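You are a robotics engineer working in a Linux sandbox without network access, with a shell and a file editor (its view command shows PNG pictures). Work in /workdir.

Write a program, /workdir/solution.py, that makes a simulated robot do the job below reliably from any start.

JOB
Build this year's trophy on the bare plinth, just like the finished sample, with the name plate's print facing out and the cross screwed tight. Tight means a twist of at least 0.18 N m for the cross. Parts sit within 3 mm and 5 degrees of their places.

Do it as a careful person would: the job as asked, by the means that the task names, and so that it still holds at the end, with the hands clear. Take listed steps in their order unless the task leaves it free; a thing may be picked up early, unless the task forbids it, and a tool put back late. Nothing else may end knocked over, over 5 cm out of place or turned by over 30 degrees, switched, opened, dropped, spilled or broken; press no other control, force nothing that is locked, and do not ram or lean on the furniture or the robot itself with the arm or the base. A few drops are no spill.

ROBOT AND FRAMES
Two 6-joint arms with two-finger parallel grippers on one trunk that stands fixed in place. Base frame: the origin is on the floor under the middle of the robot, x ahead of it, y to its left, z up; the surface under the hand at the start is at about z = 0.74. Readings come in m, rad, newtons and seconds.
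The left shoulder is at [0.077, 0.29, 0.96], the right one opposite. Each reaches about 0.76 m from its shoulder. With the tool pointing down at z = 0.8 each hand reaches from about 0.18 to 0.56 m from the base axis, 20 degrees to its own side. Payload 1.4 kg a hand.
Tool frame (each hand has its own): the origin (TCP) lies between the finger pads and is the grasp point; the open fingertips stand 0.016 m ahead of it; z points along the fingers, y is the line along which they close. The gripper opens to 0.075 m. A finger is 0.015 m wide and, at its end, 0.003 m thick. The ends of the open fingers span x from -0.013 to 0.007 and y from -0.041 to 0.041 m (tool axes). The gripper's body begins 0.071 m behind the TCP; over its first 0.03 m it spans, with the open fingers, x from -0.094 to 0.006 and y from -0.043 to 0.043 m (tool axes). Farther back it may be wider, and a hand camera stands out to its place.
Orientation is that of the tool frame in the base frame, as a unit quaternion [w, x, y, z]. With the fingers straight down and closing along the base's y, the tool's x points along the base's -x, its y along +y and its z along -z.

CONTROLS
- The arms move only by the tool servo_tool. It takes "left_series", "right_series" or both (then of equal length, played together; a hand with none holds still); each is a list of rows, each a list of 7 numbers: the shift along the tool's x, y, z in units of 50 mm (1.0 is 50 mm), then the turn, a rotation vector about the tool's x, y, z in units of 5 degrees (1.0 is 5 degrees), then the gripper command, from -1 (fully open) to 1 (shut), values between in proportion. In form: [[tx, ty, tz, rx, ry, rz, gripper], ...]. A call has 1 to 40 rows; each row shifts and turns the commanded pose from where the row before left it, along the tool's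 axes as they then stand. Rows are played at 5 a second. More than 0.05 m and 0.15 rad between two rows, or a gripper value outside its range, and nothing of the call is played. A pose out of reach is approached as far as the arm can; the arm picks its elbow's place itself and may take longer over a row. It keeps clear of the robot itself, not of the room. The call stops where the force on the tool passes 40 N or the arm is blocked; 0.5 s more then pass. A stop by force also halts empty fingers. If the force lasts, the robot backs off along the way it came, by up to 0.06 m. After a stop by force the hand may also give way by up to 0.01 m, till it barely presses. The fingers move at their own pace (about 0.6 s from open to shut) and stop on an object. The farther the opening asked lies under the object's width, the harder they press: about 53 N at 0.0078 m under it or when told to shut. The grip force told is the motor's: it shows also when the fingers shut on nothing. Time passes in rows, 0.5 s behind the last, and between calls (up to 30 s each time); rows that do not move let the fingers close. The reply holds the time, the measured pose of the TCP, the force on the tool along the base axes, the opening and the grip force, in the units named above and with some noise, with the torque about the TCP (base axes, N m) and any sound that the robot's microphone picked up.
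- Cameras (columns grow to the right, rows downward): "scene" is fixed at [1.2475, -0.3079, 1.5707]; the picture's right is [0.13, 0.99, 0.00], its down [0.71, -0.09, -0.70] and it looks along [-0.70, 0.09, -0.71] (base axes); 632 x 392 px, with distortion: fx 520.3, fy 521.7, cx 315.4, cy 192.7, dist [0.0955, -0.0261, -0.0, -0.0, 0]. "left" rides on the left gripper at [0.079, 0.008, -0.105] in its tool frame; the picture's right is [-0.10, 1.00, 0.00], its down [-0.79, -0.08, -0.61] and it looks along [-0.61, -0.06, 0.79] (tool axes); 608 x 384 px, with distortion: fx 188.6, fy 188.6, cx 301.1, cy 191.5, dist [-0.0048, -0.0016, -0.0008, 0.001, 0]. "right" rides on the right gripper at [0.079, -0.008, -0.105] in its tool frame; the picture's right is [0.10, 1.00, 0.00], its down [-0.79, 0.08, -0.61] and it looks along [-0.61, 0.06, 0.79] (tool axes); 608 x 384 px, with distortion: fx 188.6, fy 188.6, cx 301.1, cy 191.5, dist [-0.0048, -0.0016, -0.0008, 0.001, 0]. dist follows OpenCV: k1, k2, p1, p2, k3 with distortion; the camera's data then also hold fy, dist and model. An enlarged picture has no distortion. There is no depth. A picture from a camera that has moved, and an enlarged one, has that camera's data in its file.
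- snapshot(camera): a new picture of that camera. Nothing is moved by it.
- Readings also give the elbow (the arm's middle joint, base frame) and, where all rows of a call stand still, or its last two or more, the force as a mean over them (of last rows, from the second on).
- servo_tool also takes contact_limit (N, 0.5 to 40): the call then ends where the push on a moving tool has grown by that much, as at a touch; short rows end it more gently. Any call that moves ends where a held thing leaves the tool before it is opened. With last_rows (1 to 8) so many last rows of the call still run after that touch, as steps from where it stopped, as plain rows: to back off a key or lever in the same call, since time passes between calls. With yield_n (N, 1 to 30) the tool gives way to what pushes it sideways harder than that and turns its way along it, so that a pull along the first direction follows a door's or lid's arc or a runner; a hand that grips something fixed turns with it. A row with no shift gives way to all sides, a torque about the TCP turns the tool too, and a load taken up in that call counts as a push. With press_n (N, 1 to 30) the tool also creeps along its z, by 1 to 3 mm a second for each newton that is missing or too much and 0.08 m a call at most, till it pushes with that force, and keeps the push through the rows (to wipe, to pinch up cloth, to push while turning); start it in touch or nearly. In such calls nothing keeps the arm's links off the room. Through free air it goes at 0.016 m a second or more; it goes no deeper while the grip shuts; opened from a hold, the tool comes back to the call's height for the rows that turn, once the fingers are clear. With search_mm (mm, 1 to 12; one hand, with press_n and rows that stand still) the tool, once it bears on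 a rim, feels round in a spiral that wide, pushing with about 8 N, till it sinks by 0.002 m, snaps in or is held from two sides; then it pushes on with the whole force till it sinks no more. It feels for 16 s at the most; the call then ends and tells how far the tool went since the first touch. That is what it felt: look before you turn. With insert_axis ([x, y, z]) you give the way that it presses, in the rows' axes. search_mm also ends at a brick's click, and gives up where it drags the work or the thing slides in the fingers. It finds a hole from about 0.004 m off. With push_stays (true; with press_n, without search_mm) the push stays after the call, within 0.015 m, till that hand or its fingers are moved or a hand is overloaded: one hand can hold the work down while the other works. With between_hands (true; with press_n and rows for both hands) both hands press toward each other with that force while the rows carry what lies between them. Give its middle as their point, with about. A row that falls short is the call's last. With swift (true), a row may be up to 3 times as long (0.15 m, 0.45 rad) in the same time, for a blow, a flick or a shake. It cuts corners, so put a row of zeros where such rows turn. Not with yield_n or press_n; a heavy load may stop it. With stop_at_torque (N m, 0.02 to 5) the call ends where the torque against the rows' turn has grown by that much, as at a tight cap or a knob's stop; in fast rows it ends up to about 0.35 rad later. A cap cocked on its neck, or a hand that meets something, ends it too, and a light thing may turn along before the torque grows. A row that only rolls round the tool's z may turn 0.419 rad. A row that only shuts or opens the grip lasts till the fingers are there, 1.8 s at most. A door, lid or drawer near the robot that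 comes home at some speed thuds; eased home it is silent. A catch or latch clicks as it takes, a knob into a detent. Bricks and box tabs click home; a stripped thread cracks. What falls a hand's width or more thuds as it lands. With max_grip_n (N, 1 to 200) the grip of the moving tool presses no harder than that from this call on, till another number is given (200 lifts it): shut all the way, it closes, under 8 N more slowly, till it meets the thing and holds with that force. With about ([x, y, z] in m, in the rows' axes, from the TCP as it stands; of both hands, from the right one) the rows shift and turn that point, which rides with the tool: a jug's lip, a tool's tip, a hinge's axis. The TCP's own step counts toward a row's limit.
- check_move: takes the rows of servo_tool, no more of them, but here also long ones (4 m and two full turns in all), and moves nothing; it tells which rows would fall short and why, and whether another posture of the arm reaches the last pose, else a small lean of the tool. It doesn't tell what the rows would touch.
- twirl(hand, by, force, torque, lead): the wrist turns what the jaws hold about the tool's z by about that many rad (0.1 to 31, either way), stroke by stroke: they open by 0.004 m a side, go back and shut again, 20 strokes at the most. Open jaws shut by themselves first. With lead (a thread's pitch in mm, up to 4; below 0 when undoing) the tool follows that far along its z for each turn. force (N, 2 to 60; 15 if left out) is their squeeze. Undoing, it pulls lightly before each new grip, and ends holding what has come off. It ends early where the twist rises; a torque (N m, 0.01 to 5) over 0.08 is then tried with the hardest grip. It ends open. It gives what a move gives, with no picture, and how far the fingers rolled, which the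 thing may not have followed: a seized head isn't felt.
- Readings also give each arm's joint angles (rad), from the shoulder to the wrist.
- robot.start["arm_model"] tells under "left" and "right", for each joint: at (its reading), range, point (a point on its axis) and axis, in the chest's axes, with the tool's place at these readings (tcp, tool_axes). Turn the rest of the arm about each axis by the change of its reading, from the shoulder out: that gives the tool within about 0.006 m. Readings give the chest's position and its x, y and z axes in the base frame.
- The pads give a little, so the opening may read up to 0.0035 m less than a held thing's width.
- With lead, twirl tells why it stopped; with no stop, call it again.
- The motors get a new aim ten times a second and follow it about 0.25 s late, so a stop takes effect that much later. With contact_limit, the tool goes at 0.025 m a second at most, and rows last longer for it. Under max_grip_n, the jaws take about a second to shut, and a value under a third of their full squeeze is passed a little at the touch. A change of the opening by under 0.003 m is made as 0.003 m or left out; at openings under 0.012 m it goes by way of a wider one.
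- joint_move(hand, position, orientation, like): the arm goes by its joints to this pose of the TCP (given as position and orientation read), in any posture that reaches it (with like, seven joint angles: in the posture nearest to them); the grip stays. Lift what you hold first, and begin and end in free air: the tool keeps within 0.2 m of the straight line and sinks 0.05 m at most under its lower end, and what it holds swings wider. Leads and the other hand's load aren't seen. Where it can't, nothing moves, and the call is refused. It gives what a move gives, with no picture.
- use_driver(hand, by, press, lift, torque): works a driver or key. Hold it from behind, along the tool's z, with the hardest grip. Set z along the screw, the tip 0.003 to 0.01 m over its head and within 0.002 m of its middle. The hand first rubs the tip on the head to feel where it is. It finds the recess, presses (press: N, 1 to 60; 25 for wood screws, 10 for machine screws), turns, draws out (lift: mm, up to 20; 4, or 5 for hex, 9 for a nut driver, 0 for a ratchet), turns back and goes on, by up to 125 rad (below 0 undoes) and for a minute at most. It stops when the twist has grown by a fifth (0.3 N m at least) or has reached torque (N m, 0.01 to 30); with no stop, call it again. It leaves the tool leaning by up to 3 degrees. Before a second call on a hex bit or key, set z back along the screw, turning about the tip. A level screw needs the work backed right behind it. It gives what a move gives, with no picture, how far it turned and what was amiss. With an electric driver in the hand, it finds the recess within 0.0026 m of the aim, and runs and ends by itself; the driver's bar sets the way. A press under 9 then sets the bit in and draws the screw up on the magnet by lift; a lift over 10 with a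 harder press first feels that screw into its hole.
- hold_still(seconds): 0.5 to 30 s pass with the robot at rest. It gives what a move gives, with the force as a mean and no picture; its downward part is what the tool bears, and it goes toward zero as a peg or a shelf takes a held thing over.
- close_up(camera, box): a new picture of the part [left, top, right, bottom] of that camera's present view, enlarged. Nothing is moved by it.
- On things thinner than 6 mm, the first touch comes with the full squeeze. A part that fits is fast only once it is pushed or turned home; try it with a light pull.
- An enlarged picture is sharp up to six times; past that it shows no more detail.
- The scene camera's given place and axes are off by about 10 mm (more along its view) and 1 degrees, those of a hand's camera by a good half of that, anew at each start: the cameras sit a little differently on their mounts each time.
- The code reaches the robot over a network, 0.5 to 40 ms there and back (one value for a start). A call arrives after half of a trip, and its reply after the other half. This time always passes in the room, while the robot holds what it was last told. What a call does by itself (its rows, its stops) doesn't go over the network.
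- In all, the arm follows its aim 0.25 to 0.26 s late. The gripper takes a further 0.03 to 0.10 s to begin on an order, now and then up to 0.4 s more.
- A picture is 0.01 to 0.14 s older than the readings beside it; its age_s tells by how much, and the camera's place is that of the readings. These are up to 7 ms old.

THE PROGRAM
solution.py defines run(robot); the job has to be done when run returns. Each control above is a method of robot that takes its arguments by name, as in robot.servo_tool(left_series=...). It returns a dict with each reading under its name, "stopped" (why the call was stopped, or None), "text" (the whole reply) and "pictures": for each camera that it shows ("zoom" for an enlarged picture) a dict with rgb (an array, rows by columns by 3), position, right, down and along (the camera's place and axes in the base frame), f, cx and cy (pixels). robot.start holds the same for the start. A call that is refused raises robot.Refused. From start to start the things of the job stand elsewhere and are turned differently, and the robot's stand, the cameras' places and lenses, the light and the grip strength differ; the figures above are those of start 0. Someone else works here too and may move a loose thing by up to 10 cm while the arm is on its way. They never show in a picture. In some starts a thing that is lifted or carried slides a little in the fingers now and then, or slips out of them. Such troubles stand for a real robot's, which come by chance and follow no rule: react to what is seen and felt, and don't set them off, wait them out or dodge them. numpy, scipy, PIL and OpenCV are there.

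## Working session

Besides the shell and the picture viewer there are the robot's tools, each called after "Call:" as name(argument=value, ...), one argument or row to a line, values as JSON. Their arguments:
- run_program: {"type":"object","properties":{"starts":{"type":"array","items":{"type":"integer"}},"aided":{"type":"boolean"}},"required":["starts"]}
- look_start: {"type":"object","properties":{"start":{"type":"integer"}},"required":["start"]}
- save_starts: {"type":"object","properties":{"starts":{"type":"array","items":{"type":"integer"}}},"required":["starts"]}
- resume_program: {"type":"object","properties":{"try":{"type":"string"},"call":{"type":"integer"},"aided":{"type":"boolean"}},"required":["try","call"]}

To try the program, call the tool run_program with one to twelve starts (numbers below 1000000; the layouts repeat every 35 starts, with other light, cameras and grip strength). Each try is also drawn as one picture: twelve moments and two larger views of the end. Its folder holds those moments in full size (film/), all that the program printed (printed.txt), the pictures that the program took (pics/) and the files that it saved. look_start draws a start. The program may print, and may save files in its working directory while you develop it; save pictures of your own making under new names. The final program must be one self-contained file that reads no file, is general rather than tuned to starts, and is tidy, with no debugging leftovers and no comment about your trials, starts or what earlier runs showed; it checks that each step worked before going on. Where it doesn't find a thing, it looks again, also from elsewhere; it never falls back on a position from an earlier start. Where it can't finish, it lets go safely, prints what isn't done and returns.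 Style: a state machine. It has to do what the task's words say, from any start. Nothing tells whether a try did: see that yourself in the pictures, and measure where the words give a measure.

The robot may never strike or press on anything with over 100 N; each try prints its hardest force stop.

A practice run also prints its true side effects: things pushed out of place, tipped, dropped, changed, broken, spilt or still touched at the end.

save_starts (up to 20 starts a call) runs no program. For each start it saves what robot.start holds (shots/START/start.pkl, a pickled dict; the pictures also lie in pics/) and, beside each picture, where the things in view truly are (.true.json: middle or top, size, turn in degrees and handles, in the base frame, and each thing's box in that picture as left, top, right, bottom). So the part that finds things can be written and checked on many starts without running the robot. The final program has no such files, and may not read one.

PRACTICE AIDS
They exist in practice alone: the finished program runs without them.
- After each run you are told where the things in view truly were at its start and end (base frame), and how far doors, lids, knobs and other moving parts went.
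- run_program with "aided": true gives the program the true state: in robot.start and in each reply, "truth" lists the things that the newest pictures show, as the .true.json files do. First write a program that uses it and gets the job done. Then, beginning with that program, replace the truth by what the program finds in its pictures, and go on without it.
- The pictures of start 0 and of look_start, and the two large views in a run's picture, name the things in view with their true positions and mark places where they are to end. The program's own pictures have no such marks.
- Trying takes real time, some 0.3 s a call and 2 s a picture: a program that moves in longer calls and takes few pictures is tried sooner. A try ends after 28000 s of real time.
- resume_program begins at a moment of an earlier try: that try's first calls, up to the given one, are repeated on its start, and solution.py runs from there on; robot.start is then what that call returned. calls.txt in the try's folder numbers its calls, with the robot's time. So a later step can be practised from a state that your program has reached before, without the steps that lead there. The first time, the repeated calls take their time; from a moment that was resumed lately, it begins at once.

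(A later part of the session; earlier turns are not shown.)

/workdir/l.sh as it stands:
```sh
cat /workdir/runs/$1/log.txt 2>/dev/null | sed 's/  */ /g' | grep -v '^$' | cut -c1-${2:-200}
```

Call:
run_program(
  starts=[29,30,32,34,35,36,38,39,47,53,49,52],
)

```text
start 29: the program ran to its end; ended at 408 s after 303 calls; force stops 0; side effects: none; picture: runs/047_start29/film.png
truly, at the start (base frame, m): round foot middle [0.407, -0.209, 0.747], turned 3.0 degrees; large ring middle [0.419, 0.069, 0.745], turned -141.0 degrees; cone middle [0.637, 0.189, 0.753], turned 31.0 degrees; medium ring middle [0.358, -0.097, 0.745], turned -48.0 degrees; stem middle [0.544, -0.267, 0.757], turned 7.0 degrees; small ring middle [0.322, 0.092, 0.745], turned -179.0 degrees; collar middle [0.479, 0.185, 0.747], turned 60.0 degrees; neck middle [0.553, -0.448, 0.747], turned -174.0 degrees; crown middle [0.643, -0.04, 0.756], turned -4.0 degrees; name plate middle [0.7, -0.354, 0.76], turned -70.0 degrees; cross middle [0.509, -0.166, 0.748], turned 118.0 degrees; bare plinth middle [0.52, -0.06, 0.84], turned -90.0 degrees
truly, at the end (base frame, m): round foot middle [0.407, -0.209, 0.747], turned 3.0 degrees; large ring middle [0.419, 0.069, 0.745], turned -141.0 degrees; cone middle [0.637, 0.189, 0.753], turned 31.0 degrees; medium ring middle [0.358, -0.097, 0.745], turned -48.0 degrees; stem middle [0.544, -0.267, 0.757], turned 7.0 degrees; small ring middle [0.322, 0.092, 0.745], turned -179.0 degrees; collar middle [0.479, 0.185, 0.747], turned 60.0 degrees; neck middle [0.553, -0.448, 0.747], turned -174.0 degrees; crown middle [0.643, -0.04, 0.756], turned -4.0 degrees; name plate middle [0.468, -0.06, 0.778], turned -90.0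 degrees; cross middle [0.509, -0.166, 0.748], turned 118.0 degrees; bare plinth middle [0.52, -0.06, 0.84], turned -90.0 degrees; plate holder middle [0.696, -0.355, 0.746], turned -70.0 degrees; finished trophy middle [0.853, -0.047, 0.857], turned -98.0 degrees; sample sign middle [0.753, 0.23, 0.76], turned -90.0 degrees
Trouble in ROUTE: the name plate is not seen in the hand
Trouble in PICK: the name plate lies otherwise than it seemed
Trouble in SET_DOWN: there is no free place to put the name plate
Trouble in SET_DOWN: there is no free place to put the name plate
Trouble in SET_DOWN: there is no free place to put the name plate
picks 5 calls 303 ['name plate']
real time 436

start 30: the program ran to its end; ended at 561 s after 402 calls; force stops 0; side effects: none; picture: runs/047_start30/film.png
truly, at the start (base frame, m): round foot middle [0.254, -0.247, 0.747], turned -75.0 degrees; large ring middle [0.485, -0.118, 0.745], turned 46.0 degrees; cone middle [0.27, -0.002, 0.753], turned 150.0 degrees; medium ring middle [0.367, -0.187, 0.745], turned 166.0 degrees; stem middle [0.563, -0.103, 0.757], turned 115.0 degrees; small ring middle [0.517, 0.294, 0.745], turned -173.0 degrees; collar middle [0.386, 0.371, 0.747], turned -58.0 degrees; neck middle [0.546, -0.021, 0.747], turned 45.0 degrees; crown middle [0.256, 0.188, 0.756], turned -104.0 degrees; name plate middle [0.601, -0.235, 0.76], turned -91.0 degrees; cross middle [0.303, -0.072, 0.748], turned 173.0 degrees; bare plinth middle [0.42, 0.04, 0.84], turned -90.0 degrees; finished trophy middle [0.594, 0.132, 0.857], turned -77.0 degrees; plate holder middle [0.601, -0.235, 0.746], turned -91.0 degrees; sample sign middle [0.652, 0.33, 0.76], turned -90.0 degrees
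truly, at the end (base frame, m): round foot middle [0.254, -0.247, 0.747], turned -75.0 degrees; large ring middle [0.485, -0.118, 0.745], turned 46.0 degrees; cone middle [0.27, -0.002, 0.753], turned 150.0 degrees; medium ring middle [0.367, -0.187, 0.745], turned 166.0 degrees; stem middle [0.563, -0.103, 0.757], turned 115.0 degrees; small ring middle [0.517, 0.294, 0.745], turned -173.0 degrees; collar middle [0.386, 0.371, 0.747], turned -58.0 degrees; neck middle [0.546, -0.021, 0.747], turned 45.0 degrees; crown middle [0.256, 0.188, 0.756], turned -104.0 degrees; name plate middle [0.368, 0.041, 0.778], turned -90.0 degrees; cross middle [0.303, -0.072, 0.748], turned 173.0 degrees; bare plinth middle [0.42, 0.04, 0.84], turned -90.0 degrees; finished trophy middle [0.594, 0.132, 0.857], turned -77.0 degrees; plate holder middle [0.6, -0.235, 0.746], turned -91.0 degrees; sample sign middle [0.652, 0.33, 0.76], turned -90.0 degrees
Trouble in ROUTE: the name plate is not seen in the hand
Trouble in PICK: the fingers did not close on the name plate
Trouble in PICK: the fingers did not close on the name plate
Trouble in PICK: the fingers did not close on the name plate
Trouble in PICK: the fingers did not close on the name plate
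picks 8 calls 402 ['name plate']
real time 515

start 32: the program ran to its end; ended at 247 s after 191 calls; force stops 0; side effects: none; picture: runs/047_start32/film.png
truly, at the start (base frame, m): round foot middle [0.402, -0.218, 0.747], turned 129.0 degrees; large ring middle [0.37, -0.121, 0.745], turned -139.0 degrees; cone middle [0.39, 0.239, 0.753], turned -124.0 degrees; medium ring middle [0.491, -0.198, 0.745], turned -143.0 degrees; stem middle [0.297, -0.361, 0.757], turned 76.0 degrees; small ring middle [0.462, 0.162, 0.745], turned -133.0 degrees; collar middle [0.518, 0.115, 0.747], turned -25.0 degrees; neck middle [0.611, -0.068, 0.747], turned -112.0 degrees; crown middle [0.521, 0.197, 0.756], turned 33.0 degrees; name plate middle [0.58, -0.336, 0.76], turned -85.0 degrees; cross middle [0.331, -0.026, 0.748], turned -130.0 degrees; bare plinth middle [0.47, -0.01, 0.84], turned -90.0 degrees; plate holder middle [0.58, -0.336, 0.746], turned -85.0 degrees
truly, at the end (base frame, m): round foot middle [0.402, -0.218, 0.747], turned 129.0 degrees; large ring middle [0.37, -0.121, 0.745], turned -139.0 degrees; cone middle [0.39, 0.239, 0.753], turned -124.0 degrees; medium ring middle [0.491, -0.198, 0.745], turned -143.0 degrees; stem middle [0.297, -0.361, 0.757], turned 76.0 degrees; small ring middle [0.462, 0.162, 0.745], turned -133.0 degrees; collar middle [0.518, 0.115, 0.747], turned -25.0 degrees; neck middle [0.611, -0.068, 0.747], turned -112.0 degrees; crown middle [0.521, 0.197, 0.756], turned 33.0 degrees; name plate middle [0.418, -0.009, 0.778], turned -90.0 degrees; cross middle [0.331, -0.026, 0.748], turned -130.0 degrees; bare plinth middle [0.47, -0.01, 0.84], turned -90.0 degrees; plate holder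 middle [0.58, -0.336, 0.746], turned -85.0 degrees; finished trophy middle [0.795, 0.051, 0.857], turned -71.0 degrees; sample sign middle [0.703, 0.28, 0.76], turned -90.0 degrees
Trouble in ROUTE: the name plate is not seen in the hand
picks 2 calls 191 ['name plate']
real time 267

start 34: the program ran to its end; ended at 529 s after 391 calls; force stops 0; side effects: cup plate is still touched; picture: runs/047_start34/film.png
truly, at the start (base frame, m): round foot middle [0.265, -0.218, 0.747], turned 121.0 degrees; large ring middle [0.355, 0.223, 0.745], turned -14.0 degrees; cone middle [0.338, 0.131, 0.753], turned -74.0 degrees; medium ring middle [0.68, -0.347, 0.745], turned -17.0 degrees; stem middle [0.616, -0.199, 0.757], turned 118.0 degrees; small ring middle [0.394, 0.008, 0.745], turned 133.0 degrees; collar middle [0.461, -0.001, 0.747], turned 38.0 degrees; neck middle [0.44, -0.329, 0.747], turned -19.0 degrees; crown middle [0.454, -0.268, 0.756], turned -147.0 degrees; name plate middle [0.413, -0.442, 0.76], turned -80.0 degrees; cross middle [0.297, -0.394, 0.748], turned 161.0 degrees; bare plinth middle [0.42, -0.11, 0.84], turned -90.0 degrees; plate holder middle [0.413, -0.442, 0.746], turned -80.0 degrees; finished trophy middle [0.652, -0.07, 0.857], turned -65.0 degrees
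truly, at the end (base frame, m): round foot middle [0.265, -0.218, 0.747], turned 121.0 degrees; large ring middle [0.355, 0.223, 0.745], turned -14.0 degrees; cone middle [0.338, 0.131, 0.753], turned -74.0 degrees; medium ring middle [0.68, -0.347, 0.745], turned -17.0 degrees; stem middle [0.616, -0.199, 0.757], turned 118.0 degrees; small ring middle [0.394, 0.008, 0.745], turned 133.0 degrees; collar middle [0.461, -0.001, 0.747], turned 38.0 degrees; neck middle [0.44, -0.329, 0.747], turned -19.0 degrees; crown middle [0.454, -0.268, 0.756], turned -147.0 degrees; name plate middle [0.369, -0.118, 0.801], turned -89.0 degrees; cross middle [0.297, -0.394, 0.748], turned 161.0 degrees; bare plinth middle [0.42, -0.11, 0.84], turned -90.0 degrees; finished trophy middle [0.652, -0.07, 0.857], turned -65.0 degrees; plate holder middle [0.415, -0.442, 0.746], turned -81.0 degrees; sample sign middle [0.653, 0.18, 0.76], turned -90.0 degrees
Trouble in ROUTE: the name plate is not seen in the hand
Trouble in PICK: the right hand is held back by something
Trouble in READ_PLATE: the print of the name plate could not be read
Trouble in INSERT_PLATE: the name plate or its slot was not found in the picture
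Trouble in INSERT_PLATE: the name plate or its slot was not found in the picture
Trouble in INSERT_PLATE: the name plate or its slot was not found in the picture
Trouble in INSERT_PLATE: the name plate or its slot was not found in the picture
picks 5 calls 391 []
real time 507

start 35: the program ran to its end; ended at 328 s after 244 calls; force stops 0; side effects: none; picture: runs/047_start35/film.png
truly, at the start (base frame, m): round foot middle [0.448, -0.371, 0.747], turned 161.0 degrees; large ring middle [0.664, 0.072, 0.745], turned 93.0 degrees; cone middle [0.407, 0.161, 0.753], turned 31.0 degrees; medium ring middle [0.462, -0.129, 0.745], turned 49.0 degrees; stem middle [0.577, -0.161, 0.757], turned 103.0 degrees; small ring middle [0.506, 0.206, 0.745], turned 122.0 degrees; collar middle [0.516, 0.111, 0.747], turned -33.0 degrees; neck middle [0.677, 0.006, 0.747], turned 152.0 degrees; crown middle [0.401, 0.229, 0.756], turned -101.0 degrees; name plate middle [0.57, -0.271, 0.76], turned -93.0 degrees; cross middle [0.34, 0.019, 0.748], turned 64.0 degrees; bare plinth middle [0.52, -0.01, 0.84], turned -90.0 degrees; plate holder middle [0.57, -0.271, 0.746], turned -93.0 degrees
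truly, at the end (base frame, m): round foot middle [0.448, -0.371, 0.747], turned 161.0 degrees; large ring middle [0.664, 0.072, 0.745], turned 93.0 degrees; cone middle [0.407, 0.161, 0.753], turned 31.0 degrees; medium ring middle [0.462, -0.129, 0.745], turned 49.0 degrees; stem middle [0.577, -0.161, 0.757], turned 103.0 degrees; small ring middle [0.506, 0.206, 0.745], turned 122.0 degrees; collar middle [0.516, 0.111, 0.747], turned -33.0 degrees; neck middle [0.677, 0.006, 0.747], turned 152.0 degrees; crown middle [0.401, 0.229, 0.756], turned -101.0 degrees; name plate middle [0.468, -0.01, 0.778], turned -90.0 degrees; cross middle [0.34, 0.019, 0.748], turned 64.0 degrees; bare plinth middle [0.52, -0.01, 0.84], turned -90.0 degrees; plate holder middle [0.568, -0.271, 0.746], turned -94.0 degrees; finished trophy middle [0.805, 0.129, 0.857], turned -75.0 degrees; sample sign middle [0.753, 0.28, 0.76], turned -90.0 degrees
Trouble in ROUTE: the name plate is not seen in the hand
   ! 182 stopped in row 6 (right hand): the held thing left the tool; the commanded pose is now the measured one []
Trouble in PICK: the right arm was stopped (stopped in row 6 (right hand): the held thing left the tool; the commanded pose is now the measured one)
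picks 3 calls 244 ['name plate']
real time 319

start 36: the program ran to its end; ended at 629 s after 541 calls; force stops 0; side effects: none; picture: runs/047_start36/film.png
truly, at the start (base frame, m): round foot middle [0.336, -0.229, 0.747], turned 10.0 degrees; large ring middle [0.239, -0.11, 0.745], turned -56.0 degrees; cone middle [0.274, 0.227, 0.753], turned 137.0 degrees; medium ring middle [0.553, -0.033, 0.745], turned 83.0 degrees; stem middle [0.251, 0.116, 0.757], turned 72.0 degrees; small ring middle [0.399, 0.208, 0.745], turned -176.0 degrees; collar middle [0.532, 0.142, 0.747], turned 3.0 degrees; neck middle [0.449, -0.253, 0.747], turned -14.0 degrees; crown middle [0.468, 0.121, 0.756], turned 98.0 degrees; name plate middle [0.534, -0.293, 0.76], turned -98.0 degrees; cross middle [0.262, -0.228, 0.748], turned 128.0 degrees; bare plinth middle [0.37, -0.01, 0.84], turned -90.0 degrees; plate holder middle [0.534, -0.293, 0.746], turned -98.0 degrees; sample sign middle [0.602, 0.28, 0.76], turned -90.0 degrees; finished trophy middle [0.676, 0.053, 0.857], turned -122.0 degrees
truly, at the end (base frame, m): round foot middle [0.336, -0.229, 0.747], turned 10.0 degrees; large ring middle [0.239, -0.11, 0.745], turned -56.0 degrees; cone middle [0.274, 0.227, 0.753], turned 137.0 degrees; medium ring middle [0.553, -0.033, 0.745], turned 83.0 degrees; stem middle [0.251, 0.116, 0.757], turned 72.0 degrees; small ring middle [0.399, 0.208, 0.745], turned -176.0 degrees; collar middle [0.532, 0.142, 0.747], turned 3.0 degrees; neck middle [0.449, -0.253, 0.747], turned -14.0 degrees; crown middle [0.468, 0.121, 0.756], turned 98.0 degrees; name plate middle [0.318, -0.009, 0.778], turned -89.0 degrees; cross middle [0.262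, -0.228, 0.748], turned 128.0 degrees; bare plinth middle [0.37, -0.01, 0.84], turned -90.0 degrees; plate holder middle [0.534, -0.293, 0.746], turned -98.0 degrees; finished trophy middle [0.676, 0.053, 0.857], turned -122.0 degrees; sample sign middle [0.602, 0.28, 0.76], turned -90.0 degrees
Trouble in ROUTE: the name plate is not seen in the hand
Trouble in INSERT_PLATE: the name plate or its slot was not found in the picture
Trouble in INSERT_PLATE: the name plate did not come to rest over its place
Trouble in INSERT_PLATE: the name plate or its slot was not found in the picture
Trouble in INSERT_PLATE: the name plate did not come to rest over its place
Trouble in INSERT_PLATE: the name plate did not come to rest over its place
picks 4 calls 541 ['name plate']
real time 601

start 38: the program ran to its end; ended at 471 s after 326 calls; force stops 0; side effects: none; picture: runs/047_start38/film.png
truly, at the start (base frame, m): round foot middle [0.679, -0.369, 0.747], turned -142.0 degrees; large ring middle [0.3, -0.337, 0.745], turned 138.0 degrees; cone middle [0.543, 0.169, 0.753], turned 39.0 degrees; medium ring middle [0.305, -0.269, 0.745], turned -83.0 degrees; stem middle [0.429, -0.418, 0.757], turned -99.0 degrees; small ring middle [0.248, -0.052, 0.745], turned -149.0 degrees; collar middle [0.546, -0.146, 0.747], turned -91.0 degrees; neck middle [0.506, -0.304, 0.747], turned 35.0 degrees; crown middle [0.332, 0.046, 0.756], turned -146.0 degrees; name plate middle [0.486, -0.44, 0.76], turned -93.0 degrees; cross middle [0.433, -0.246, 0.748], turned -143.0 degrees; bare plinth middle [0.42, -0.11, 0.84], turned -90.0 degrees; plate holder middle [0.486, -0.44, 0.746], turned -93.0 degrees; finished trophy middle [0.668, -0.036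, 0.857], turned -93.0 degrees
truly, at the end (base frame, m): round foot middle [0.679, -0.369, 0.747], turned -142.0 degrees; large ring middle [0.3, -0.337, 0.745], turned 138.0 degrees; cone middle [0.543, 0.169, 0.753], turned 39.0 degrees; medium ring middle [0.305, -0.269, 0.745], turned -83.0 degrees; stem middle [0.429, -0.418, 0.757], turned -99.0 degrees; small ring middle [0.248, -0.052, 0.745], turned -149.0 degrees; collar middle [0.546, -0.146, 0.747], turned -91.0 degrees; neck middle [0.506, -0.304, 0.747], turned 35.0 degrees; crown middle [0.332, 0.046, 0.756], turned -146.0 degrees; name plate middle [0.368, -0.11, 0.778], turned -90.0 degrees; cross middle [0.433, -0.246, 0.748], turned -143.0 degrees; bare plinth middle [0.42, -0.11, 0.84], turned -90.0 degrees; finished trophy middle [0.668, -0.036, 0.857], turned -93.0 degrees; plate holder middle [0.478, -0.44, 0.746], turned -92.0 degrees; sample sign middle [0.653, 0.18, 0.76], turned -90.0 degrees
Trouble in ROUTE: the name plate is not seen in the hand
Trouble in PICK: the fingers did not close on the name plate
picks 5 calls 326 ['name plate']
real time 447

start 39: the program ran to its end; ended at 328 s after 243 calls; force stops 0; side effects: none; picture: runs/047_start39/film.png
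truly, at the start (base frame, m): round foot middle [0.396, -0.16, 0.747], turned -97.0 degrees; large ring middle [0.274, 0.271, 0.745], turned 164.0 degrees; cone middle [0.3, 0.424, 0.753], turned 37.0 degrees; medium ring middle [0.301, -0.154, 0.745], turned 4.0 degrees; stem middle [0.526, 0.097, 0.757], turned -148.0 degrees; small ring middle [0.397, 0.203, 0.745], turned 39.0 degrees; collar middle [0.541, 0.364, 0.747], turned -100.0 degrees; neck middle [0.52, -0.005, 0.747], turned 110.0 degrees; crown middle [0.242, 0.127, 0.756], turned -50.0 degrees; name plate middle [0.536, -0.242, 0.76], turned -68.0 degrees; cross middle [0.609, 0.044, 0.748], turned 62.0 degrees; bare plinth middle [0.42, 0.09, 0.84], turned -90.0 degrees; finished trophy middle [0.581, 0.211, 0.857], turned -105.0 degrees; plate holder middle [0.536, -0.242, 0.746], turned -68.0 degrees; sample sign middle [0.653, 0.38, 0.76], turned -90.0 degrees
truly, at the end (base frame, m): round foot middle [0.396, -0.16, 0.747], turned -97.0 degrees; large ring middle [0.274, 0.271, 0.745], turned 164.0 degrees; cone middle [0.3, 0.424, 0.753], turned 37.0 degrees; medium ring middle [0.301, -0.154, 0.745], turned 4.0 degrees; stem middle [0.526, 0.097, 0.757], turned -148.0 degrees; small ring middle [0.397, 0.203, 0.745], turned 39.0 degrees; collar middle [0.541, 0.364, 0.747], turned -100.0 degrees; neck middle [0.52, -0.005, 0.747], turned 110.0 degrees; crown middle [0.242, 0.127, 0.756], turned -50.0 degrees; name plate middle [0.368, 0.09, 0.778], turned -90.0 degrees; cross middle [0.609, 0.044, 0.748], turned 62.0 degrees; bare plinth middle [0.42, 0.09, 0.84], turned -90.0 degrees; finished trophy middle [0.581, 0.211, 0.857], turned -105.0 degrees; plate holder middle [0.535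, -0.242, 0.746], turned -68.0 degrees; sample sign middle [0.653, 0.38, 0.76], turned -90.0 degrees
Trouble in INSERT_PLATE: the name plate is not seen in the hand
Trouble in VERIFY: the name plate is not in its place
picks 4 calls 243 ['name plate']
real time 340

start 47: the program ran to its end; ended at 389 s after 298 calls; force stops 0; side effects: none; picture: runs/047_start47/film.png
truly, at the start (base frame, m): round foot middle [0.328, -0.244, 0.747], turned 104.0 degrees; large ring middle [0.431, -0.047, 0.745], turned 84.0 degrees; cone middle [0.303, 0.209, 0.753], turned -66.0 degrees; medium ring middle [0.366, -0.141, 0.745], turned -37.0 degrees; stem middle [0.56, -0.151, 0.757], turned -152.0 degrees; small ring middle [0.298, 0.135, 0.745], turned -9.0 degrees; collar middle [0.391, 0.263, 0.747], turned 57.0 degrees; neck middle [0.262, -0.153, 0.747], turned -3.0 degrees; crown middle [0.52, 0.343, 0.756], turned -102.0 degrees; name plate middle [0.434, -0.234, 0.76], turned -80.0 degrees; cross middle [0.58, -0.065, 0.748], turned -155.0 degrees; plate holder middle [0.434, -0.234, 0.746], turned -80.0 degrees; bare plinth middle [0.47, 0.09, 0.84], turned -90.0 degrees; finished trophy middle [0.672, 0.215, 0.857], turned -66.0 degrees
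truly, at the end (base frame, m): round foot middle [0.328, -0.244, 0.747], turned 104.0 degrees; large ring middle [0.431, -0.047, 0.745], turned 84.0 degrees; cone middle [0.303, 0.209, 0.753], turned -66.0 degrees; medium ring middle [0.366, -0.141, 0.745], turned -37.0 degrees; stem middle [0.56, -0.151, 0.757], turned -152.0 degrees; small ring middle [0.298, 0.135, 0.745], turned -9.0 degrees; collar middle [0.391, 0.263, 0.747], turned 57.0 degrees; neck middle [0.262, -0.153, 0.747], turned -3.0 degrees; crown middle [0.52, 0.343, 0.756], turned -102.0 degrees; name plate middle [0.418, 0.09, 0.778], turned -90.0 degrees; cross middle [0.58, -0.065, 0.748], turned -155.0 degrees; bare plinth middle [0.47, 0.09, 0.84], turned -90.0 degrees; finished trophy middle [0.672, 0.215, 0.857], turned -66.0 degrees; plate holder middle [0.436, -0.233, 0.746], turned -79.0 degrees; sample sign middle [0.703, 0.38, 0.76], turned -90.0 degrees
Trouble in ROUTE: the name plate is not seen in the hand
picks 3 calls 298 ['name plate']
real time 396

start 53: the program ran to its end; ended at 153 s after 121 calls; force stops 0; side effects: none; picture: runs/047_start53/film.png
truly, at the start (base frame, m): round foot middle [0.589, -0.28, 0.747], turned -117.0 degrees; large ring middle [0.395, -0.032, 0.745], turned 92.0 degrees; cone middle [0.444, 0.12, 0.753], turned 65.0 degrees; medium ring middle [0.475, -0.22, 0.745], turned -11.0 degrees; stem middle [0.684, -0.254, 0.757], turned 80.0 degrees; small ring middle [0.371, 0.027, 0.745], turned 153.0 degrees; collar middle [0.514, 0.164, 0.747], turned 65.0 degrees; neck middle [0.328, -0.026, 0.747], turned 88.0 degrees; crown middle [0.589, 0.022, 0.756], turned -54.0 degrees; name plate middle [0.544,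 -0.466, 0.76], turned -58.0 degrees; cross middle [0.367, -0.466, 0.748], turned -13.0 degrees; plate holder middle [0.544, -0.466, 0.746], turned -58.0 degrees
truly, at the end (base frame, m): round foot middle [0.589, -0.28, 0.747], turned -117.0 degrees; large ring middle [0.395, -0.032, 0.745], turned 92.0 degrees; cone middle [0.444, 0.12, 0.753], turned 65.0 degrees; medium ring middle [0.475, -0.22, 0.745], turned -11.0 degrees; stem middle [0.684, -0.254, 0.757], turned 80.0 degrees; small ring middle [0.371, 0.027, 0.745], turned 153.0 degrees; collar middle [0.514, 0.164, 0.747], turned 65.0 degrees; neck middle [0.328, -0.026, 0.747], turned 88.0 degrees; crown middle [0.589, 0.022, 0.756], turned -54.0 degrees; name plate middle [0.546, -0.47, 0.765], turned -57.0 degrees; cross middle [0.367, -0.466, 0.748], turned -13.0 degrees; plate holder middle [0.544, -0.466, 0.746], turned -58.0 degrees; pencil middle [0.873, -0.594, 0.829], turned -29.0 degrees; bare plinth middle [0.52, -0.11, 0.84], turned -90.0 degrees; pen middle [0.876, -0.625, 0.815], turned 29.0 degrees; marker pen middle [0.903, -0.593, 0.811], turned 17.0 degrees
   ! 121 stopped in row 7 (right hand): the held thing left the tool; the commanded pose is now the measured one []
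Traceback (most recent call last):
  File "solution.py", line 2543, in run
    try: main(robot)
         ~~~~^^^^^^^
  File "solution.py", line 2569, in main
    n=J.name='name plate';J.pick();A=J.arm;J.check_hold();p0=J.held[:3,3]
                          ~~~~~~^^
  File "solution.py", line 2083, in pick
    self.take()
    ~~~~~~~~~^^
  File "solution.py", line 2112, in take
    arm.glide([shifted(arm.tool, lift * UP)])
    ~~~~~~~~~^^^^^^^^^^^^^^^^^^^^^^^^^^^^^^^^
  File "solution.py", line 815, in glide
    self.move(postures, stride, free=free)
    ~~~~~~~~~^^^^^^^^^^^^^^^^^^^^^^^^^^^^^
  File "solution.py", line 793, in move
    self.follow(postures, stride)
    ~~~~~~~~~~~^^^^^^^^^^^^^^^^^^
  File "solution.py", line 789, in follow
    raise Trouble("the %s arm was stopped (%s)" % (self.side, stopped))
<run_path>.Trouble: the right arm was stopped (stopped in row 7 (right hand): the held thing left the tool; the commanded pose is now the measured one)
real time 180

start 49: the program ran to its end; ended at 200 s after 157 calls; force stops 0; side effects: none; picture: runs/047_start49/film.png
truly, at the start (base frame, m): round foot middle [0.539, -0.298, 0.747], turned -144.0 degrees; large ring middle [0.533, -0.069, 0.745], turned -11.0 degrees; cone middle [0.343, 0.098, 0.753], turned -165.0 degrees; medium ring middle [0.302, -0.408, 0.745], turned 32.0 degrees; stem middle [0.215, -0.251, 0.757], turned -154.0 degrees; small ring middle [0.278, 0.061, 0.745], turned -13.0 degrees; collar middle [0.267, 0.133, 0.747], turned 165.0 degrees; neck middle [0.439, -0.191, 0.747], turned -67.0 degrees; crown middle [0.224, -0.047, 0.756], turned 29.0 degrees; name plate middle [0.348, -0.26, 0.76], turned -118.0 degrees; cross middle [0.441, -0.427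, 0.748], turned 2.0 degrees; plate holder middle [0.348, -0.26, 0.746], turned -118.0 degrees; bare plinth middle [0.37, -0.06, 0.84], turned -90.0 degrees; sample sign middle [0.603, 0.23, 0.76], turned -90.0 degrees; finished trophy middle [0.671, 0.028, 0.857], turned -74.0 degrees
truly, at the end (base frame, m): round foot middle [0.539, -0.298, 0.747], turned -144.0 degrees; large ring middle [0.533, -0.069, 0.745], turned -11.0 degrees; cone middle [0.343, 0.098, 0.753], turned -165.0 degrees; medium ring middle [0.302, -0.408, 0.745], turned 32.0 degrees; stem middle [0.215, -0.251, 0.757], turned -154.0 degrees; small ring middle [0.278, 0.061, 0.745], turned -13.0 degrees; collar middle [0.267, 0.133, 0.747], turned 165.0 degrees; neck middle [0.439, -0.191, 0.747], turned -67.0 degrees; crown middle [0.224, -0.047, 0.756], turned 29.0 degrees; name plate middle [0.409, -0.142, 0.741], turned 9.0 degrees; cross middle [0.441, -0.427, 0.748], turned 2.0 degrees; bare plinth middle [0.37, -0.06, 0.84], turned -90.0 degrees; plate holder middle [0.35, -0.261, 0.746], turned -118.0 degrees; finished trophy middle [0.671, 0.028, 0.857], turned -74.0 degrees; sample sign middle [0.603, 0.23, 0.76], turned -90.0 degrees
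Trouble in INSERT_PLATE: the name plate is not seen in the hand
picks 1 calls 157 ['name plate']
real time 216

start 52: the program ran to its end; ended at 364 s after 254 calls; force stops 0; side effects: none; picture: runs/047_start52/film.png
truly, at the start (base frame, m): round foot middle [0.493, -0.231, 0.747], turned -114.0 degrees; large ring middle [0.347, 0.299, 0.745], turned -11.0 degrees; cone middle [0.562, 0.157, 0.753], turned 50.0 degrees; medium ring middle [0.384, -0.144, 0.745], turned -103.0 degrees; stem middle [0.212, -0.336, 0.757], turned -47.0 degrees; small ring middle [0.215, 0.004, 0.745], turned 41.0 degrees; collar middle [0.314, 0.127, 0.747], turned 117.0 degrees; neck middle [0.501, -0.002, 0.747], turned 57.0 degrees; crown middle [0.195, 0.127, 0.756], turned -143.0 degrees; name plate middle [0.35, -0.293, 0.76], turned -90.0 degrees; cross middle [0.294, -0.207, 0.748], turned -43.0 degrees; bare plinth middle [0.37, -0.01, 0.84], turned -90.0 degrees; plate holder middle [0.35, -0.293, 0.746], turned -90.0 degrees; sample sign middle [0.603, 0.28, 0.76], turned -90.0 degrees
truly, at the end (base frame, m): round foot middle [0.493, -0.231, 0.747], turned -114.0 degrees; large ring middle [0.347, 0.299, 0.745], turned -11.0 degrees; cone middle [0.562, 0.157, 0.753], turned 50.0 degrees; medium ring middle [0.384, -0.144, 0.745], turned -103.0 degrees; stem middle [0.212, -0.336, 0.757], turned -47.0 degrees; small ring middle [0.215, 0.004, 0.745], turned 41.0 degrees; collar middle [0.314, 0.127, 0.747], turned 117.0 degrees; neck middle [0.501, -0.002, 0.747], turned 57.0 degrees; crown middle [0.195, 0.127, 0.756], turned -143.0 degrees; name plate middle [0.318, -0.009, 0.778], turned -89.0 degrees; cross middle [0.294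, -0.207, 0.748], turned -43.0 degrees; bare plinth middle [0.37, -0.01, 0.84], turned -90.0 degrees; plate holder middle [0.349, -0.294, 0.746], turned -91.0 degrees; finished trophy middle [0.694, 0.045, 0.857], turned -81.0 degrees; sample sign middle [0.603, 0.28, 0.76], turned -90.0 degrees
Trouble in ROUTE: the name plate is not seen in the hand
picks 4 calls 254 ['name plate']
real time 364
```

```bash
cd /workdir && sh l.sh 047_start49 170 | tail -32; echo ------; sh l.sh 047_start34 170 | grep -v "settle\|thing\|scan" | tail -50
```

```text
106[41] identify [('round foot', 0.18)]
106[41] clutter [0.6 0.23 0.87 0.07 0.03 1.57 0. ]
106[41] survey left [0.32 0.37 1.12] 29.52 10 [[0.5942912809050465, 0.23750324659489638]]
111[42] survey right [0.27 0. 1.03] 24.12 10 
116[43] gone neck
117[44] identify [('collar', 0.27), ('crown', 0.26)]
118[45] identify [('crown', 0.99), ('collar', 0.7)]
119[46] identify [('neck', 0.95), ('small ring', 0.43)]
119[46] survey left [0.38 0.23 1.1 ] 21.83 11 [[0.5966964851520193, 0.21984746667801697]]
119[46] pick name plate right 15.00 62.40 3.12 0.02 up [0. 0. 1.] at [ 0.34 -0.26 0.74] pad [-0. -0. 24.29]
126[48] measure name plate 0.98 0.99 [ 0.5 -0.3 1.1 -1.6 -5.8 -2.3]
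129[49] measure name plate 0.98 0.99 [ 0.2 0.5 0.2 -0.2 -4.8 2.5]
135[49] settle 6
136[49] closed 2.50 3.28
139[50] measure name plate 0.94 0.88 [ 0.2 0.3 0.1 10.7 -4.5 -1. ]
139[50] print 36.28 1.00 0.01 0.01 0.73653394
139[50] == INSERT_PLATE name plate
 DROP at row 3 of 28
142[51] measure name plate 0.39 0.43 [ 3. -1.8 -1.7 -0.6 -24. -0.9]
143[52] measure name plate 0.52 0.42 [ 3.2 -4.4 -6.1 -3.3 -46.7 -3.7]
144[53] measure name plate 0.52 0.30 [ 1.2 0.9 -3.6 32.8 -21.7 -2.5]
145[54] measure name plate 0.49 0.27 [ 1.3 -0.4 -0.9 -7.7 -9.5 -2.4]
146[55] measure name plate 0.38 0.35 [ 4.1 -3.6 -9.9 -5. 0.6 -5.8]
147[56] measure name plate 0.67 0.39 [ 3.3 -8.3 -2.5 -21.4 -60.3 4.2]
147[56] TROUBLE the name plate is not seen in the hand
147[56] == RECOVER name plate
 truth []
155[56] == VERIFY name plate
156[57] plinth 0.97 [-0.78 0.02 0.36 1.61 -0.04 -2.26]
157[58] measure name plate 0.82 0.65 [ 3.3 -0.3 -0.3 -1.4 0.8 2.3]
157[58] print 31.42 -1.00 0.04 0.11 0.80163616
157[58] == CHOOSE name plate
------
310[92] measure name plate 0.90 0.40 [ 0.1 -0.3 0.4 -13.8 -15.3 0.9]
310[92] print 348.11 1.00 0.01 0.00 0.0
311[93] slot 0.97 0.59 miss [ 1.4 1.5 39.3 -29.5 -28. -3.9] hold [ 0.1 -0.1 0.1 -1.8 -1. -1.2]
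311[93] TROUBLE the name plate or its slot was not found in the picture
311[93] == RECOVER name plate
 truth []
321[95] first [ 0.42 -0.11 0.76] 0.97 [False, False, False]
321[95] == ROUTE name plate
322[96] measure name plate 0.78 0.39 [ 0.5 0.1 0.2 7.2 -16.7 1.8]
323[97] measure name plate 0.76 0.39 [ 0.6 -0. 0.5 7.8 -18.2 1.1]
324[98] measure name plate 0.78 0.39 [ 0.4 0.6 -1.7 62.5 -15.8 7.4]
325[99] measure name plate 0.76 0.70 [ -3.5 1.3 -0.3 -6.8 95.9 -17.5]
325[99] print 106.66 1.00 0.02 0.02 0.9894055
325[99] == INSERT_PLATE name plate
330[100] measure name plate 0.81 0.81 [ -0.1 -0.2 0.1 0.7 -15.6 -1.6]
330[100] print 181.44 1.00 0.02 0.00 0.9991581
331[101] slot 0.85 0.91 miss [ 2.5 4.2 34.5 6.2 -5.5 -3. ] hold [ 0.2 -0.2 -0. 1.4 -0.3 -1.3]
334[102] slot 0.80 0.93 miss [-1.1 -2.3 9.4 -8.5 23.5 -1.4] hold [-0. -0.1 -0.2 0.9 15.5 1.2]
337[103] slot 0.80 0.97 miss [ 2.2 3.1 6.9 16. 8.9 -3.5] hold [ 0. 0. 0. 1.3 -3.2 -1.8]
346[104] slot 0.77 0.97 miss [ 3.6 1.8 7.5 11.3 7.7 0.1] hold [ 0. -0.2 -0.1 0.7 4.9 -1.2]
348[105] slot 0.78 0.97 miss [ 2.6 3.5 7. 16.7 14.6 2. ] hold [-0. 0.5 0. -0.4 1.7 2.4]
351[106] slot 0.80 0.97 miss [ 3.4 1.9 7.6 11.1 6.2 -8.8] hold [ 0. -0.4 -0. 0.8 -0.8 -2.7]
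353[107] slot 0.77 0.96 miss [ 2.7 2.7 6.9 18.1 14.1 -1.3] hold [-0. -0.5 -0.1 0.5 1.4 0.6]
356[108] slot 0.00 0.93 miss [-1.7 -1.3 -3.9 -4.6 38.9 -2.5] hold [0. 0. 0. 0. 0. 0.]
356[108] TROUBLE the name plate or its slot was not found in the picture
356[108] == RECOVER name plate
 truth []
362[108] == ROUTE name plate
363[109] measure name plate 0.76 0.73 [-0.2 1. 0.1 0.9 0.2 3.7]
363[109] print 114.23 1.00 0.01 0.02 0.99455035
363[109] == INSERT_PLATE name plate
366[110] measure name plate 0.81 0.78 [ 0. 0.3 0.6 2.9 -59.9 2.5]
366[110] print 317.79 1.00 0.03 0.00 1.0
367[111] slot 0.85 0.95 miss [ 4.8 3.7 40.7 4.3 -62.5 -3.8] hold [ 0.2 -0. 0.1 1.1 -3.4 -1.9]
370[112] slot 0.40 0.96 miss [ 0.2 0.9 9.2 -0.6 2.4 -2.5] hold [ 0. 0.4 0. -1.1 0.5 -6.4]
370[112] TROUBLE the name plate or its slot was not found in the picture
370[112] == RECOVER name plate
 truth []
374[112] == ROUTE name plate
375[113] measure name plate 0.80 0.77 [-0.2 1.6 -0.1 -0.4 63.5 -1.6]
375[113] print 113.75 1.00 0.00 0.00 0.9871527
375[113] == INSERT_PLATE name plate
378[114] measure name plate 0.90 0.87 [ 0. 1.6 0.2 -4.7 -0.5 -0.9]
378[114] print 115.80 1.00 0.00 0.04 0.97909695
379[115] slot 0.92 0.97 miss [ 5.3 5.1 38. -2. -8.5 -3.1] hold [ 0.2 -0.2 -0. -0.1 -3.1 -0.1]
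382[116] slot 0.87 0.93 miss [ 0.7 0.8 11. 0.3 -8.2 -7.1] hold [ 0.1 -0.5 0. 0.6 -10.8 -9.1]
388[117] slot 0.93 0.96 miss [2.6 2.9 6.3 4.1 0.9 6.8] hold [-0.1 0.5 -0.1 -0.5 12.9 6.9]
391[118] slot 0.00 0.93 miss [ -1.4 -0.7 -3.5 -16.4 23.1 6.4] hold [0. 0. 0. 0. 0. 0.]
391[118] TROUBLE the name plate or its slot was not found in the picture
391[118] == RECOVER name plate
```

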